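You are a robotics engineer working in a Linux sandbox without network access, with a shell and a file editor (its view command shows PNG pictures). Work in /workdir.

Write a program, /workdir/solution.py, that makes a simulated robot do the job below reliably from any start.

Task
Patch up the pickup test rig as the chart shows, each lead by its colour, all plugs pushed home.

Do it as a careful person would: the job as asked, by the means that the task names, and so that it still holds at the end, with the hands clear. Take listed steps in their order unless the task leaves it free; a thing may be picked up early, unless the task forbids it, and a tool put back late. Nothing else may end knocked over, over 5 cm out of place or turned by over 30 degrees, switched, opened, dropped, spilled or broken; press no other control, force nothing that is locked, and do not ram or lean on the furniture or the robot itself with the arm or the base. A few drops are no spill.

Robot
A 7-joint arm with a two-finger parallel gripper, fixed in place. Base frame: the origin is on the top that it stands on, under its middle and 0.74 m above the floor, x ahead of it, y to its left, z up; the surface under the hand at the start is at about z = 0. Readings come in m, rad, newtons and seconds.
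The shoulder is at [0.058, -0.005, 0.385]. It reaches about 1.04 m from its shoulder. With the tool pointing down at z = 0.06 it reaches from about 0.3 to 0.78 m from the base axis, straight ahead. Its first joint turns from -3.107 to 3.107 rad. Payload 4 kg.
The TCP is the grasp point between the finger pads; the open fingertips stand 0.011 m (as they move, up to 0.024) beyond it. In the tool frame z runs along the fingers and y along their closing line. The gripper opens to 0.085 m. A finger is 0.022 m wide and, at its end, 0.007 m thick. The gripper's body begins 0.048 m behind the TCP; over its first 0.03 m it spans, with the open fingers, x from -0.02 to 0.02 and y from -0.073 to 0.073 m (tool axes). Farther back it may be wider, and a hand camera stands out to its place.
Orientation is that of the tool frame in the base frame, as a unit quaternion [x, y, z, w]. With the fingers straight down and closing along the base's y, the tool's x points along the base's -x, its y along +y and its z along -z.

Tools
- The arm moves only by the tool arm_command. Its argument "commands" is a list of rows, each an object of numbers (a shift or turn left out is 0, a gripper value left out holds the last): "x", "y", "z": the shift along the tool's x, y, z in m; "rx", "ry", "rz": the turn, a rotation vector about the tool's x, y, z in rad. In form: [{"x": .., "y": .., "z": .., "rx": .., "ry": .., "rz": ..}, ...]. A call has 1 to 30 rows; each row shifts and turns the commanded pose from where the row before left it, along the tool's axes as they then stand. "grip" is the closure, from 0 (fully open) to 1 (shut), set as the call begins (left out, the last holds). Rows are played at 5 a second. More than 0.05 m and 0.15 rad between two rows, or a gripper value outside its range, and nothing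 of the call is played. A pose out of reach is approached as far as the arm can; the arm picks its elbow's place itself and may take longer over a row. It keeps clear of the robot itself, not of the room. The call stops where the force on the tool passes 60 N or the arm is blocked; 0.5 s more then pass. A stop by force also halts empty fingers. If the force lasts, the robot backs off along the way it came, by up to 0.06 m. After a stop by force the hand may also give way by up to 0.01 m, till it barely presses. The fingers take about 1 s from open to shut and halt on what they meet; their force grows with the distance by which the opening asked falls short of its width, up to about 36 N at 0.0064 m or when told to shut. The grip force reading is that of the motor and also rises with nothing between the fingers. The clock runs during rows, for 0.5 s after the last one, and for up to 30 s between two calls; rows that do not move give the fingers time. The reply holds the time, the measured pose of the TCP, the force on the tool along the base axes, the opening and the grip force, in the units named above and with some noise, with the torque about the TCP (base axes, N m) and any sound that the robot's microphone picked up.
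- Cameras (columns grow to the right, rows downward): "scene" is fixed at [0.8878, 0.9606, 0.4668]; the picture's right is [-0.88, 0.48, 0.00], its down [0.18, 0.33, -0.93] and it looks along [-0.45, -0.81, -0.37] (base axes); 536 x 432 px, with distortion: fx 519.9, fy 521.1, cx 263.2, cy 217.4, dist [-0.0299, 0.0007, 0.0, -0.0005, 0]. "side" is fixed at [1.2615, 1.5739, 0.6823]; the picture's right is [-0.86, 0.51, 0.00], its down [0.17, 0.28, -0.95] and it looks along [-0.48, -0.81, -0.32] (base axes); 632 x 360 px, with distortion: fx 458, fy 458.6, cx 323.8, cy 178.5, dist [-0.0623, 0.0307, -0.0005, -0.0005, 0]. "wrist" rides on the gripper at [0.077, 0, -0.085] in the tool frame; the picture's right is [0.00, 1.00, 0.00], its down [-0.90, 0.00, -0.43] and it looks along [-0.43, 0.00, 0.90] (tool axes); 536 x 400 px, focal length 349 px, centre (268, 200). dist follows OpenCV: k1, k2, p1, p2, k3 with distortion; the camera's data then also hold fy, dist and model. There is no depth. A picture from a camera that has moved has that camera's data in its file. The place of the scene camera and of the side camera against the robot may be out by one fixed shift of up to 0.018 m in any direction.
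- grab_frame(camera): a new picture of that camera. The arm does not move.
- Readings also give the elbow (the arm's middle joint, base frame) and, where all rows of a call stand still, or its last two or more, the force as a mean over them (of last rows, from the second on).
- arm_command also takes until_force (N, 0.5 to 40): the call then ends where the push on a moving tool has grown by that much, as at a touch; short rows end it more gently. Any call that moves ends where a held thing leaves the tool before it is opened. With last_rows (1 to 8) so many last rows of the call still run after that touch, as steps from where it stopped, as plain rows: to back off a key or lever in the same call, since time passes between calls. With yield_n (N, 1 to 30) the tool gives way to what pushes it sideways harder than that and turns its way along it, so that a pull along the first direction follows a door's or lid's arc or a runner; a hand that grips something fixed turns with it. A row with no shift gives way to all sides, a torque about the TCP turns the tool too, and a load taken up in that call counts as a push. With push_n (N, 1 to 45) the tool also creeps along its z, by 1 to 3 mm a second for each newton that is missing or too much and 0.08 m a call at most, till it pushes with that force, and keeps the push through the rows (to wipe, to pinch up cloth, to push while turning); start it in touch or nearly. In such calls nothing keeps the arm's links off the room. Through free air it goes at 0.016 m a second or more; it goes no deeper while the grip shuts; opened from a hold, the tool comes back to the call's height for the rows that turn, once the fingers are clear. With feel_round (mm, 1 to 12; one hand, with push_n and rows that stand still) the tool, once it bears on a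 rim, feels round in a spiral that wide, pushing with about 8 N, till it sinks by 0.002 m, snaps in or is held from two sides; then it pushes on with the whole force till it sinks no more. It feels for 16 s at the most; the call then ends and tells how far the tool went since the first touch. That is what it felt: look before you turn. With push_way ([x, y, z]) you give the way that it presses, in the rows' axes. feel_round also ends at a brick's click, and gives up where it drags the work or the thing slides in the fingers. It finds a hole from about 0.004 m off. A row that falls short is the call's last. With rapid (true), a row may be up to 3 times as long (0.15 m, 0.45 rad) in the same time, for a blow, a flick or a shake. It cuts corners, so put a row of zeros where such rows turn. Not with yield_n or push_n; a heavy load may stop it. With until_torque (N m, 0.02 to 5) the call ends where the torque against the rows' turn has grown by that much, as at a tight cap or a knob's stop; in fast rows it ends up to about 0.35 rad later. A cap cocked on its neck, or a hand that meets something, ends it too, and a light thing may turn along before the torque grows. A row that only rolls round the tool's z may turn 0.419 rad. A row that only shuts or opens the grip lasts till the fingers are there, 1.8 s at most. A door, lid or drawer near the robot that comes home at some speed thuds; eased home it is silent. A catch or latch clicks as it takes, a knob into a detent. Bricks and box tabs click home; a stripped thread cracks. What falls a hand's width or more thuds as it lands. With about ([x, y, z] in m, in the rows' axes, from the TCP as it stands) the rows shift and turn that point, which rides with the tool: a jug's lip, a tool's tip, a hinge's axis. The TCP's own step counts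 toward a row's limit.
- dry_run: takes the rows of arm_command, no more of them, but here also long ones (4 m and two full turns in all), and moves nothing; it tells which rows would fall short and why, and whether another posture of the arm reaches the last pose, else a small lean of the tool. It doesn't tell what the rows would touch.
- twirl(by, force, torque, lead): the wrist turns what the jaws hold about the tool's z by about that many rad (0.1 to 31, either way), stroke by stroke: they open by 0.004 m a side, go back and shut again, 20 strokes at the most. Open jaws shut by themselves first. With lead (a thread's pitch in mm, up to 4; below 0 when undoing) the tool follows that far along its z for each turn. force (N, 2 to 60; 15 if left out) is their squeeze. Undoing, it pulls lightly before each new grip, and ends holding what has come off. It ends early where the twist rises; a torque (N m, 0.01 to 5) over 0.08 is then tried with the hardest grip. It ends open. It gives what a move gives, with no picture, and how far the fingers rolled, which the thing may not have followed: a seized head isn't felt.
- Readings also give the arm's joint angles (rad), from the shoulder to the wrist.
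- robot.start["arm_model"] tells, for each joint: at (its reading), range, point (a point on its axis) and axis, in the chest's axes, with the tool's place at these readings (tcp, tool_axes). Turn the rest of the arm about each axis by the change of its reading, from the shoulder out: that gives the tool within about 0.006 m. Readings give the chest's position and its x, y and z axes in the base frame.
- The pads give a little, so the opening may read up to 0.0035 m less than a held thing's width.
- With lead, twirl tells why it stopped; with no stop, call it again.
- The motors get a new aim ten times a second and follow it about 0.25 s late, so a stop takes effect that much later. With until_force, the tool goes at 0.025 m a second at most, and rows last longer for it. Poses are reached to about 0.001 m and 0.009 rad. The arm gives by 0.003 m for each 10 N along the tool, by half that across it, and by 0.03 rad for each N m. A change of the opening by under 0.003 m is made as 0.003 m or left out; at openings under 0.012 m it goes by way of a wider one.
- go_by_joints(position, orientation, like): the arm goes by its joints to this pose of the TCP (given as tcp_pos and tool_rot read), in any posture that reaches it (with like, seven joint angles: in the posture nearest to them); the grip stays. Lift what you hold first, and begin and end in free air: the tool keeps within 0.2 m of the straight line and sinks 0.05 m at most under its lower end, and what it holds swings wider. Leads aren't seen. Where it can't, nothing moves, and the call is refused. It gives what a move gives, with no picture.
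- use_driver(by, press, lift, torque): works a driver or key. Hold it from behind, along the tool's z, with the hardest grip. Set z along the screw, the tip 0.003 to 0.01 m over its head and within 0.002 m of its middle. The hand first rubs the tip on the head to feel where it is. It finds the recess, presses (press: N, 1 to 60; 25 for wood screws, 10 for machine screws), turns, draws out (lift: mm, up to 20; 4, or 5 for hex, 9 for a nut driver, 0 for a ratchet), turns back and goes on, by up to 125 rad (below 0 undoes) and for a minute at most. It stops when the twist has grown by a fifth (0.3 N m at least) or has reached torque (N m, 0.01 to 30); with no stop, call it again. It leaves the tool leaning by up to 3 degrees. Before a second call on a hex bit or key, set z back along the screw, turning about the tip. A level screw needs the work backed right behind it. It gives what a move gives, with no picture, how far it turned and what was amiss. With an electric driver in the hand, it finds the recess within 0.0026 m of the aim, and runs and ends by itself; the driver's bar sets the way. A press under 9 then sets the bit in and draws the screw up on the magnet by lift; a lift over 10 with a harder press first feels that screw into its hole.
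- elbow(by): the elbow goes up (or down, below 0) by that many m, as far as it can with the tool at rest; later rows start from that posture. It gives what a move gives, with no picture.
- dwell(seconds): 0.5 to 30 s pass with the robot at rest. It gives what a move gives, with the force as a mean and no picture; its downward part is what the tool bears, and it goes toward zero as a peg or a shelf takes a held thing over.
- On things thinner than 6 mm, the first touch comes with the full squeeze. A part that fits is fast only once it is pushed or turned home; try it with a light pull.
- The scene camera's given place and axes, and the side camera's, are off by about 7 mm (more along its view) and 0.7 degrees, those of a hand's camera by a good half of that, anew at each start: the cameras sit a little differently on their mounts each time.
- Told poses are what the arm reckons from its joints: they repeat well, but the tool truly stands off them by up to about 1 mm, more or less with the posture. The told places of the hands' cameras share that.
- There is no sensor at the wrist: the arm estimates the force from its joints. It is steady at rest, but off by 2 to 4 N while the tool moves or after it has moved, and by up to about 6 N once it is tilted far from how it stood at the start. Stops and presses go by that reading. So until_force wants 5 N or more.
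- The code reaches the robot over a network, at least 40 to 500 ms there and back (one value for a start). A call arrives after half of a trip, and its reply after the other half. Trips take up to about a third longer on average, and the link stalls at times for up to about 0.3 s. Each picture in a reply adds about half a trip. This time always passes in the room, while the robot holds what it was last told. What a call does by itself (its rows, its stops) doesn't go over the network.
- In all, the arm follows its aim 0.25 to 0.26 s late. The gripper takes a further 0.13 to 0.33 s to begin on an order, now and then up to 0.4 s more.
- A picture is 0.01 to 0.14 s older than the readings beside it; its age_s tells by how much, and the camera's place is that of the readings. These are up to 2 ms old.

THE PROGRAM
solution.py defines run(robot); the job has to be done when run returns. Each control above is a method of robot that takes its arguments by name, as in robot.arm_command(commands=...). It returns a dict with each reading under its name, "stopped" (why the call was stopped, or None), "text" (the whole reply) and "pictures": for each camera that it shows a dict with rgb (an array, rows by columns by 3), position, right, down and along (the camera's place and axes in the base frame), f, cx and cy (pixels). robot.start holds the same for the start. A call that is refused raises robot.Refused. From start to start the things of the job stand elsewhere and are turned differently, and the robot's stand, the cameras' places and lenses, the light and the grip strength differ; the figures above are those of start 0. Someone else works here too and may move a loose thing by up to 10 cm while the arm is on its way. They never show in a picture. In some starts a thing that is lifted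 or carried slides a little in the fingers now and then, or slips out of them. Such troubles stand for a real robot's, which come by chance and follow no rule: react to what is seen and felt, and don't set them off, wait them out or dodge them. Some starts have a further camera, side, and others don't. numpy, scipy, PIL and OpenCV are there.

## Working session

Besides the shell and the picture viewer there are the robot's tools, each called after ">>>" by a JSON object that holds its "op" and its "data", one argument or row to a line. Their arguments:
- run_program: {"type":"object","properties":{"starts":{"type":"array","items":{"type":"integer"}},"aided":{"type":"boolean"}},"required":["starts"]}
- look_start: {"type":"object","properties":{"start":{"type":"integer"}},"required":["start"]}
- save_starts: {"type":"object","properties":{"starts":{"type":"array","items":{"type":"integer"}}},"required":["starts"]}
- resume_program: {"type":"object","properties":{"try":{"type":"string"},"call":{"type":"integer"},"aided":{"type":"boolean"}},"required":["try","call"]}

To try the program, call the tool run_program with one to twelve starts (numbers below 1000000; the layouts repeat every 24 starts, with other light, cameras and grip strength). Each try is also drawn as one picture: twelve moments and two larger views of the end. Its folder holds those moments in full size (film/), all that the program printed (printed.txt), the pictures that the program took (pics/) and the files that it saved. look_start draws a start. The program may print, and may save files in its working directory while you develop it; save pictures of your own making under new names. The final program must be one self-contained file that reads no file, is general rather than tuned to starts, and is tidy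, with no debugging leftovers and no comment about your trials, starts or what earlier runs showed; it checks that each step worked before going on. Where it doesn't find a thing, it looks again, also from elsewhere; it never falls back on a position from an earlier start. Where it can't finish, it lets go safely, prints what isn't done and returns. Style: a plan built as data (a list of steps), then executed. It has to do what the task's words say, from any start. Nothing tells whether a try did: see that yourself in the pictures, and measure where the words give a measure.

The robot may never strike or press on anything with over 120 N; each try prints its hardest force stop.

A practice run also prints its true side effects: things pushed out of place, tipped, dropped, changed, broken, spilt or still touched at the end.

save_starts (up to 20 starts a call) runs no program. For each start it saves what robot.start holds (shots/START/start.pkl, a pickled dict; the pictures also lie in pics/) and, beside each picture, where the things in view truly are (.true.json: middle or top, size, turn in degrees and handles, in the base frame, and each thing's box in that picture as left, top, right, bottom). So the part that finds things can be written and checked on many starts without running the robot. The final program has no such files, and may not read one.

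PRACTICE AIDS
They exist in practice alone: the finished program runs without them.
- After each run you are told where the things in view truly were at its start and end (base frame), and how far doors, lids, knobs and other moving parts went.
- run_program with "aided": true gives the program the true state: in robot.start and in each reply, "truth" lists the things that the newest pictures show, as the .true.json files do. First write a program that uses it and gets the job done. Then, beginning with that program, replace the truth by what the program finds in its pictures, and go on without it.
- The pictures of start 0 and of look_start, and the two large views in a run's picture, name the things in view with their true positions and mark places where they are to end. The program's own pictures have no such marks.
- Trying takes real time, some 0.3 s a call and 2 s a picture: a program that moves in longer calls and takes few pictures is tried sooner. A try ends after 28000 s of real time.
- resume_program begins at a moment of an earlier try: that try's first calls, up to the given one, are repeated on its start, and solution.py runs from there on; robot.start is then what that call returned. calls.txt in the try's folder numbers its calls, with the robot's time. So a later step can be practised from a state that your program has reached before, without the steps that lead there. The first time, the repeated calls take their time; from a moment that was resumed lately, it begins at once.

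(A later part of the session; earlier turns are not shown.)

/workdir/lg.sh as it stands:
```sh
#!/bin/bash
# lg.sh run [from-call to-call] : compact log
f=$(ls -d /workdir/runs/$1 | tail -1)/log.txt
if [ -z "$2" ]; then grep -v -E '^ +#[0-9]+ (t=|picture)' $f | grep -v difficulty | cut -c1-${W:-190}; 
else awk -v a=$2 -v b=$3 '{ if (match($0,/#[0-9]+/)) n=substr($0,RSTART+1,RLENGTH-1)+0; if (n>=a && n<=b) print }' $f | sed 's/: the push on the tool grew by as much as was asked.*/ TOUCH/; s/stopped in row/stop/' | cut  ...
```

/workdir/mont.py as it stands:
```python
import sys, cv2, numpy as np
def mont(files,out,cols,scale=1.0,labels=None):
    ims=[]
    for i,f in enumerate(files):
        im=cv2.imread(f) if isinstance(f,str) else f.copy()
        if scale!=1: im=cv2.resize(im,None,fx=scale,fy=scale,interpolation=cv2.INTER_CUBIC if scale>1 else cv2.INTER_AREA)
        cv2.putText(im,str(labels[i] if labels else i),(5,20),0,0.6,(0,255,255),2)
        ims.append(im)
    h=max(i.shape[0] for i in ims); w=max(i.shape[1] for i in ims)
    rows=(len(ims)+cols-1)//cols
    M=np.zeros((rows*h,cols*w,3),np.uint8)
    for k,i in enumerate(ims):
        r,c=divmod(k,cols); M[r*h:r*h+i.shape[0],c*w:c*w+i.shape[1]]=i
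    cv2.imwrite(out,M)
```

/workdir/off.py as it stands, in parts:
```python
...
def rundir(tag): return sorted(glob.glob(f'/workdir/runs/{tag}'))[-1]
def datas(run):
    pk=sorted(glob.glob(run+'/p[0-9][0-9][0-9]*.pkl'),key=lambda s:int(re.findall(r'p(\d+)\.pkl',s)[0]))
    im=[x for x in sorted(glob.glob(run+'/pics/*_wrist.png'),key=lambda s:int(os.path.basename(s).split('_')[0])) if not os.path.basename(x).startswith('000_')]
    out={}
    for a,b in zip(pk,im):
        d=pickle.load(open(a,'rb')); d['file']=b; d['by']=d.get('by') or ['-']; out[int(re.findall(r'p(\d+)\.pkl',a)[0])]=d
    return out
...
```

```bash
cd /workdir && python3 - <<'E'
from off import *
D=datas(rundir('010_start0'))
for k in (95,129,210): print(k,D[k]['held'])
E
W=200 ./lg.sh 010_start0 118 130 | sed 's/ w=[0-9.]*//'; python3 - <<'E'
from off import *
D=datas(rundir('010_start12'))
ims=[]
for k,d in D.items():
    if d['by'][0]=='read_chart': ims.append(cv2.imread(d['file']))
mont(ims,'tmp/m.png',3,0.9)
E
```

```text
95 ('purple', array([-0.0343, -0.0012,  0.0186]), array([-0.9999,  0.0098, -0.0039]))
129 ('purple', array([-0.0332,  0.0035,  0.0187]), array([-0.9999,  0.0105, -0.0054]))
210 ('yellow', array([-0.0351,  0.0033,  0.0185]), array([-0.9999,  0.0074, -0.0151]))
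    #118 picture ['scan', 'search']
    #120 t=197 n=18 adz=[-0.0356, 0.2729, 0.1889] F=[1.1, 1.5, -0.2] q=[1.1, 0.6, 0.4, 1.9, -0.4, 0.7, -0.0]  
    #121 t=201 n=18 adz=[-0.0887, 0.2546, 0.0826] F=[1.3, 1.1, 0.6] q=[1.3, 1.0, 0.9, 1.8, -1.0, 0.9, -1.6]  
    #122 picture ['close_in', 'patch']
 = close_in  G(purple at [-0.0914, 0.2613, 0.0055] yaw 2.30 tilt 0.00 lean [ 0. -0.] op 0.026 hold 0.84 cost 0.37 tip [-0.034   0.      0.0185])
 > take (G(purple at [-0.0914, 0.2613, 0.0055] yaw 2.30 tilt 0.00 lean [ 0. -0.] op 0.026 hold 0.84 cost 0.37 tip [-0.034   0.      0.0185]))
    #123 t=203 n=5 adz=[-0.0886, 0.2558, 0.0376] F=[1.1, 2.5, -0.4] q=[1.3, 1.1, 0.8, 1.8, -1.1, 0.8, -1.6]  
    #124 t=204 n=2 adz=[-0.0886, 0.256, 0.0376] F=[1.2, 2.5, -0.4] q=[1.3, 1.1, 0.8, 1.8, -1.1, 0.8, -1.6]  
    #125 t=205 n=1 adz=[-0.0875, 0.2565, 0.0375] F=[1.1, 2.6, -0.4] q=[1.3, 1.1, 0.8, 1.8, -1.1, 0.8, -1.6]  
    #126 t=206 n=1 adz=[-0.0864, 0.2563, 0.0374] F=[1.4, 2.6, -0.1] q=[1.3, 1.1, 0.8, 1.8, -1.1, 0.8, -1.6]  
    #127 t=208 n=11 adz=[-0.089, 0.2551, 0.0239] F=[0.7, 0.4, 1.3] q=[1.3, 1.1, 0.8, 1.7, -1.1, 0.7, -1.6] stop 10: the force on the tool changed by as much as was asked; the commanded pose n
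    #128 t=210 n=1 adz=[-0.0891, 0.2553, 0.0243] F=[0.7, 1.1, 0.9] q=[1.3, 1.1, 0.8, 1.7, -1.1, 0.7, -1.6]  
    #129 picture ['take', 'patch']
    #130 t=212 n=7 adz=[-0.0858, 0.258, 0.0841] F=[1.1, 0.8, 0.1] q=[1.3, 1.0, 0.8, 1.8, -1.0, 0.8, -1.6]  
 > swing_to_socket (11)
```

View /workdir/tmp/m.png

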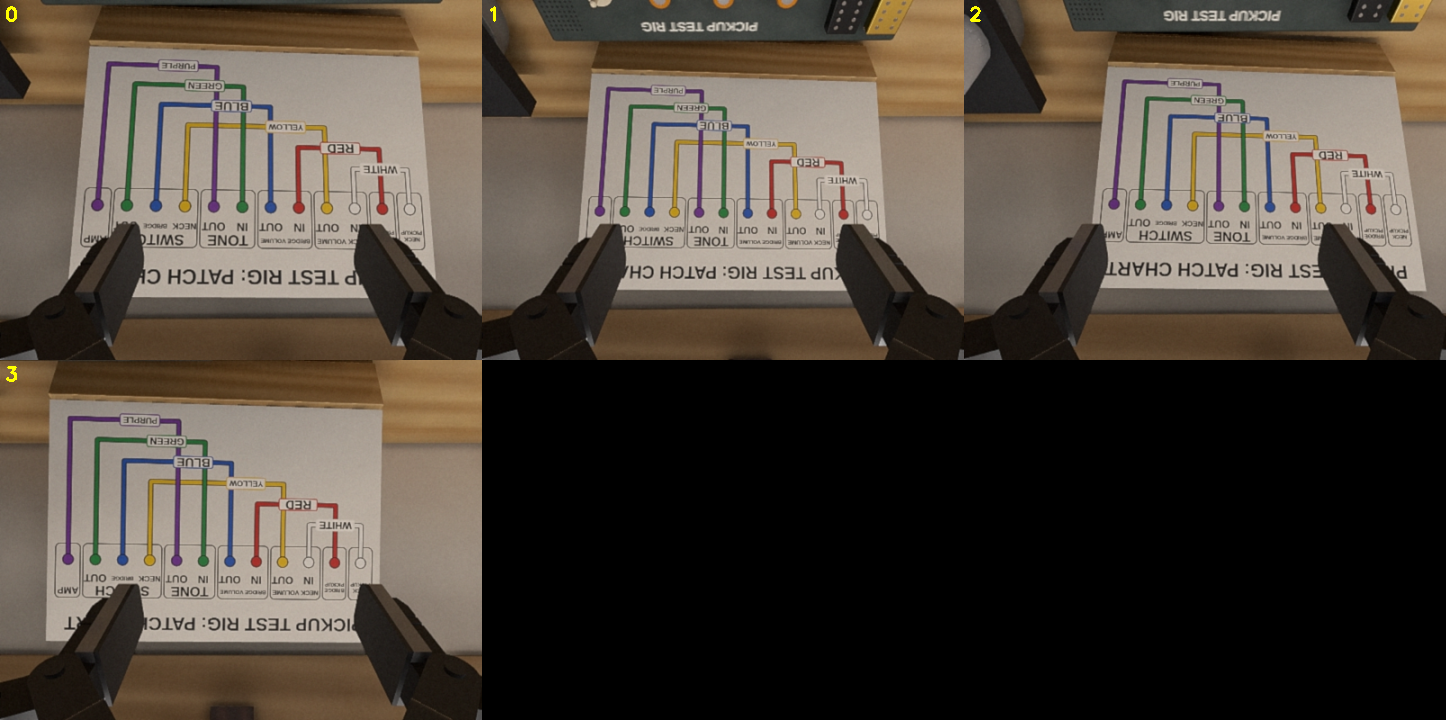

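```bash
cd /workdir && wc -l src/*.py && cat build.sh && cat src/p1.py
```

```text
   59 src/dev.py
  254 src/p1.py
  536 src/p2.py
  337 src/p3.py
  375 src/p4.py
   15 src/x1.py
   17 src/x2.py
 1593 total
#!/bin/bash
cd /workdir; cat src/p1.py src/p2.py src/p3.py src/p4.py > solution.py
cp solution.py sol.py
for f in "$@"; do cat src/$f.py >> solution.py; done
python3 -m py_compile solution.py
"""Patch up the pickup test rig as its chart shows.

The hand camera finds the rig, its sockets, the chart and the leads. A lead is lifted by one
plug, its free end is laid on a clear part of the table, and both plugs are then pushed home.

Rig axes: a runs along the face from the first socket to the last, d out of the face, z up.
Plug axes: x runs from the cord to the pin and begins at the pin's tip, z is up.
A hand pose is (x, y, z, yaw, lean x, lean y); the camera looks the way of the yaw.
"""
import itertools

import cv2
import numpy as np
from scipy import ndimage
from scipy.optimize import least_squares
from scipy.spatial.transform import Rotation

# The robot.
SHOULDER = np.array([0.06, 0.0, 0.385])
WRIST_BACK = 0.3095
WRIST_RANGE = (0.258, 0.715)
TWIST_RANGE = (-2 * np.pi - 0.3, 0.3)
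FINGER_TIP = 0.024
FULL_OPENING = 0.0865
CAMERA_AT = np.array([0.0769, 0.0, -0.0852])
CAMERA_AXES = np.array([[0, 1, 0], [-0.9027, 0, -0.4303], [-0.4303, 0, 0.9027]]).T
DOWN = np.diag([-1.0, 1.0, -1.0])
UP = np.array([0.0, 0.0, 1.0])

# The rig and its leads.
RIG_HALF, RIG_DEPTH, RIG_HEIGHT = 0.22, 0.107, 0.086
SOCKET_Z = 0.042
SOCKET_A = (np.arange(12) - 5.5) * 0.036
PIN, BODY_END, PLUG_END, BODY_RADIUS = 0.014, 0.041, 0.05, 0.0055
CORD = 0.29

# The handling.
OPENINGS, RELEASE = (0.026, 0.018), 0.02
HOVER, STAND_OFF = 0.06, 0.009
HANG, STRETCHED, TOUCH_DOWN, LAID = 0.4, 0.335, 0.33, 0.28


class Trouble(Exception):
    """A step did not work out."""


# ---------------------------------------------------------------- geometry

def grid(*axes):
    return np.stack(np.meshgrid(*axes, indexing="ij"), -1).reshape(-1, len(axes))


def wrap(angle):
    return (angle + np.pi) % (2 * np.pi) - np.pi


def unit(vector):
    return vector / np.linalg.norm(vector, axis=-1, keepdims=True)


def heading(yaw):
    return np.array([np.cos(yaw), np.sin(yaw), 0.0])


def bearing(vector):
    return np.arctan2(vector[..., 1], vector[..., 0])


def turn(x=0.0, y=0.0, z=0.0):
    return Rotation.from_rotvec([x, y, z]).as_matrix()


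def axes_of(poses):
    """Tool axes (as columns) of one pose or of many."""
    poses = np.asarray(poses, float)
    zero = np.zeros(poses.shape[:-1])
    lean = Rotation.from_rotvec(np.stack([poses[..., 4], poses[..., 5], zero], -1))
    yaw = Rotation.from_rotvec(np.stack([zero, zero, poses[..., 3]], -1))
    return (lean * yaw).as_matrix() @ DOWN


def hand_axes(yaw, tilt=0.0, roll=0.0):
    """Tool axes over a level plug: tilted towards its pin, and rolled about it."""
    return turn(z=yaw) @ turn(x=roll) @ turn(y=-tilt) @ DOWN


def pose_of(position, axes, near=0.0):
    """The pose with these tool axes; of its yaws the one next to near."""
    swing = np.cross(-UP, axes[:, 2])
    size = np.linalg.norm(swing)
    lean = swing * np.arctan2(size, -axes[2, 2]) / max(size, 1e-12)
    yaw = bearing(-(turn(*-lean) @ axes[:, 0]))
    return np.r_[position, near + wrap(yaw - near), lean[:2]]


def shifted(pose, by):
    return pose + np.r_[by, 0, 0, 0]


def drawn_back(pose, distance):
    """The pose moved back along the fingers."""
    return shifted(pose, -distance * axes_of(pose)[:, 2])


def wrist_of(poses):
    """The wrist's middle as seen from the shoulder."""
    poses = np.asarray(poses)
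    return poses[..., :3] - WRIST_BACK * axes_of(poses)[..., 2] - SHOULDER


def reach_margin(poses):
    wrist = wrist_of(poses)
    far = np.linalg.norm(wrist, axis=-1)
    aside = np.hypot(wrist[..., 0], wrist[..., 1])
    return np.minimum(np.minimum(far - WRIST_RANGE[0], WRIST_RANGE[1] - far), aside - 0.13)


def twist_of(poses):
    """The yaw against the way the arm points, which the last joint has to supply."""
    return np.asarray(poses)[..., 3] - bearing(wrist_of(poses))


def windings(pose):
    """The pose with each of the full turns that the last joint allows."""
    turned = [pose + [0, 0, 0, 2 * np.pi * n, 0, 0] for n in range(-3, 4)]
    return [p for p in turned if TWIST_RANGE[0] <= twist_of(p) <= TWIST_RANGE[1]]


def within_reach(poses):
    """The poses, leaned towards or away from the shoulder as far as their reach needs it."""
    poses = np.array(poses, float)
    for _ in range(12):
        short = np.clip(-reach_margin(poses), 0, 0.03)
        if not np.any(short > 2e-4):
            break
        wrist = wrist_of(poses)
        way = bearing(wrist) + np.pi * (np.linalg.norm(wrist, axis=-1) > 0.6)
        poses[..., 4] -= np.sin(way) * short / WRIST_BACK
        poses[..., 5] += np.cos(way) * short / WRIST_BACK
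    return poses


def within_twist(poses):
    """The poses, turned as little as the last joint's range needs it."""
    poses = np.array(poses, float)
    poses[..., 3] += np.clip(twist_of(poses), *TWIST_RANGE) - twist_of(poses)
    return poses


def outline(*sections):
    """Points on a solid that is given by its sections (z, x from, x to, y from, y to)."""
    points = []
    for first, second in zip(sections, sections[1:]):
        count = 2 + int(abs(first[0] - second[0]) / (0.008 if second[0] > -0.09 else 0.03))
        for z, x0, x1, y0, y1 in np.linspace(first, second, count):
            points.append(grid([x0, (x0 + x1) / 2, x1], [y0, (y0 + y1) / 2, y1], [z]))
    return np.vstack(points)


def finger_points(opening):
    """Points on the finger at the tool's +y and on its links."""
    h = opening / 2
    tip = FINGER_TIP - 0.013 * max(0.0, (opening - 0.02) / 0.065) ** 2
    return outline((tip, -0.011, 0.011, h, h + 0.007),
                   (tip - 0.024, -0.011, 0.011, h, h + 0.013),
                   (tip - 0.038, -0.0135, 0.0135, h, h + 0.019),
                   (tip - 0.054, -0.014, 0.014, h, h + 0.033),
                   (-0.048, -0.02, 0.02, 0.0, max(0.056, h + 0.033)),
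                   (-0.066, -0.02, 0.02, 0.0, max(0.068, h + 0.031)),
                   (-0.08, -0.02, 0.02, 0.0, max(0.066, h + 0.031)))


HAND_BODY = np.vstack([
    outline((-0.078, -0.03, 0.03, -0.04, 0.04), (-0.15, -0.038, 0.038, -0.038, 0.038),
            (-0.31, -0.04, 0.04, -0.04, 0.04)),
    outline((-0.074, 0.054, 0.1, -0.022, 0.022), (-0.12, 0.06, 0.11, -0.022, 0.022)),
    outline((-0.15, 0.04, 0.078, -0.046, 0.046), (-0.19, 0.04, 0.078, -0.046, 0.046))])


def hand_points(opening):
    finger = finger_points(opening)
    return np.vstack([finger, finger * [1, -1, 1], HAND_BODY])


def box_distance(points, low, high):
    out = np.maximum(np.asarray(low) - points, points - np.asarray(high))
    return np.linalg.norm(np.maximum(out, 0), axis=-1) + np.minimum(out.max(-1), 0)


def stand_distance(points):
    """Distance from the robot's own plate, column and pole."""
    plate = box_distance(points, [-0.09, -0.145, -1], [0.122, 0.212, 0.108])
    column = np.hypot(points[..., 0] - SHOULDER[0], points[..., 1]) - 0.06
    column = np.maximum(column, points[..., 2] - 0.45)
    pole = np.hypot(points[..., 0] + 0.055, points[..., 1] - 0.155) - 0.05
    return np.minimum(plate, np.minimum(column, pole))


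def rig_axes(yaw):
    """Rows: the rig's a, d and z. The yaw is the way that a plug is pushed in."""
    c, s, zero = np.cos(yaw), np.sin(yaw), np.zeros_like(yaw)
    rows = ([s, -c, zero], [-c, -s, zero], [zero, zero, zero + 1])
    return np.stack([np.stack(row, -1) for row in rows], -2)


class Rig:
    """Where the rig stands, which sockets are filled, and what the hand must keep clear of."""

    def __init__(self, x, y, yaw):
        self.filled = {}
        self.place(x, y, yaw)

    def place(self, x, y, yaw):
        self.origin, self.yaw, self.axes = np.array([x, y, 0.0]), yaw, rig_axes(yaw)

    def world(self, points):
        return np.asarray(points, float) @ self.axes + self.origin

    def local(self, points):
        return (np.asarray(points, float) - self.origin) @ self.axes.T

    def socket(self, index, out=0.0):
        return self.world([SOCKET_A[index], out, SOCKET_Z])

    def solid_distance(self, points):
        """Distance from the rig's case and from what stands on it."""
        local = self.local(points)
        case = box_distance(local, [-RIG_HALF, -RIG_DEPTH, -1], [RIG_HALF, 0, RIG_HEIGHT])
        pickups = box_distance(local, [-0.216, -0.092, 0], [0.09, -0.014, 0.104])
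        switch = box_distance(local, [0.12, -0.075, 0], [0.165, -0.03, 0.13])
        return np.minimum(case, np.minimum(pickups, switch))

    def distance(self, points, but=None):
        """Distance from all that stands above the table, but the plug in one socket."""
        local = self.local(points)
        near = np.minimum(self.solid_distance(points), stand_distance(points) - 0.004)
        ledge = box_distance(local, [-0.27, -1, -1], [0.27, -0.125, 0.1])
        sheet = local @ [0, 0.92, 0.39] + 0.08
        sheet = np.maximum(sheet, np.maximum(np.abs(local[..., 0]) - 0.29, local[..., 2] - 0.37))
        back = np.minimum(box_distance(local, [-1, -1, -1], [1, -0.17, 0.3]), 0.68 - local[..., 0])
        near = np.min([near, ledge, sheet, back], 0)
        for index in self.filled:
            if index != but:
                off = local - [SOCKET_A[index], 0, SOCKET_Z]
                off[..., 1] = np.maximum(off[..., 1] - (PLUG_END - PIN), 0)
                near = np.minimum(near, np.linalg.norm(off, axis=-1) - BODY_RADIUS)
        return near

    def clearance(self, poses, opening, but=None):
        """The hand's least distance from anything, for each pose; the tips may near the table."""
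        poses, points = np.atleast_2d(poses), hand_points(opening)
        world = points @ axes_of(poses).transpose(0, 2, 1) + poses[:, None, :3]
        table = world[..., 2] + np.where(points[:, 2] > 0, 0.02, -0.004)
        return np.minimum(self.distance(world, but), table).min(1)
```

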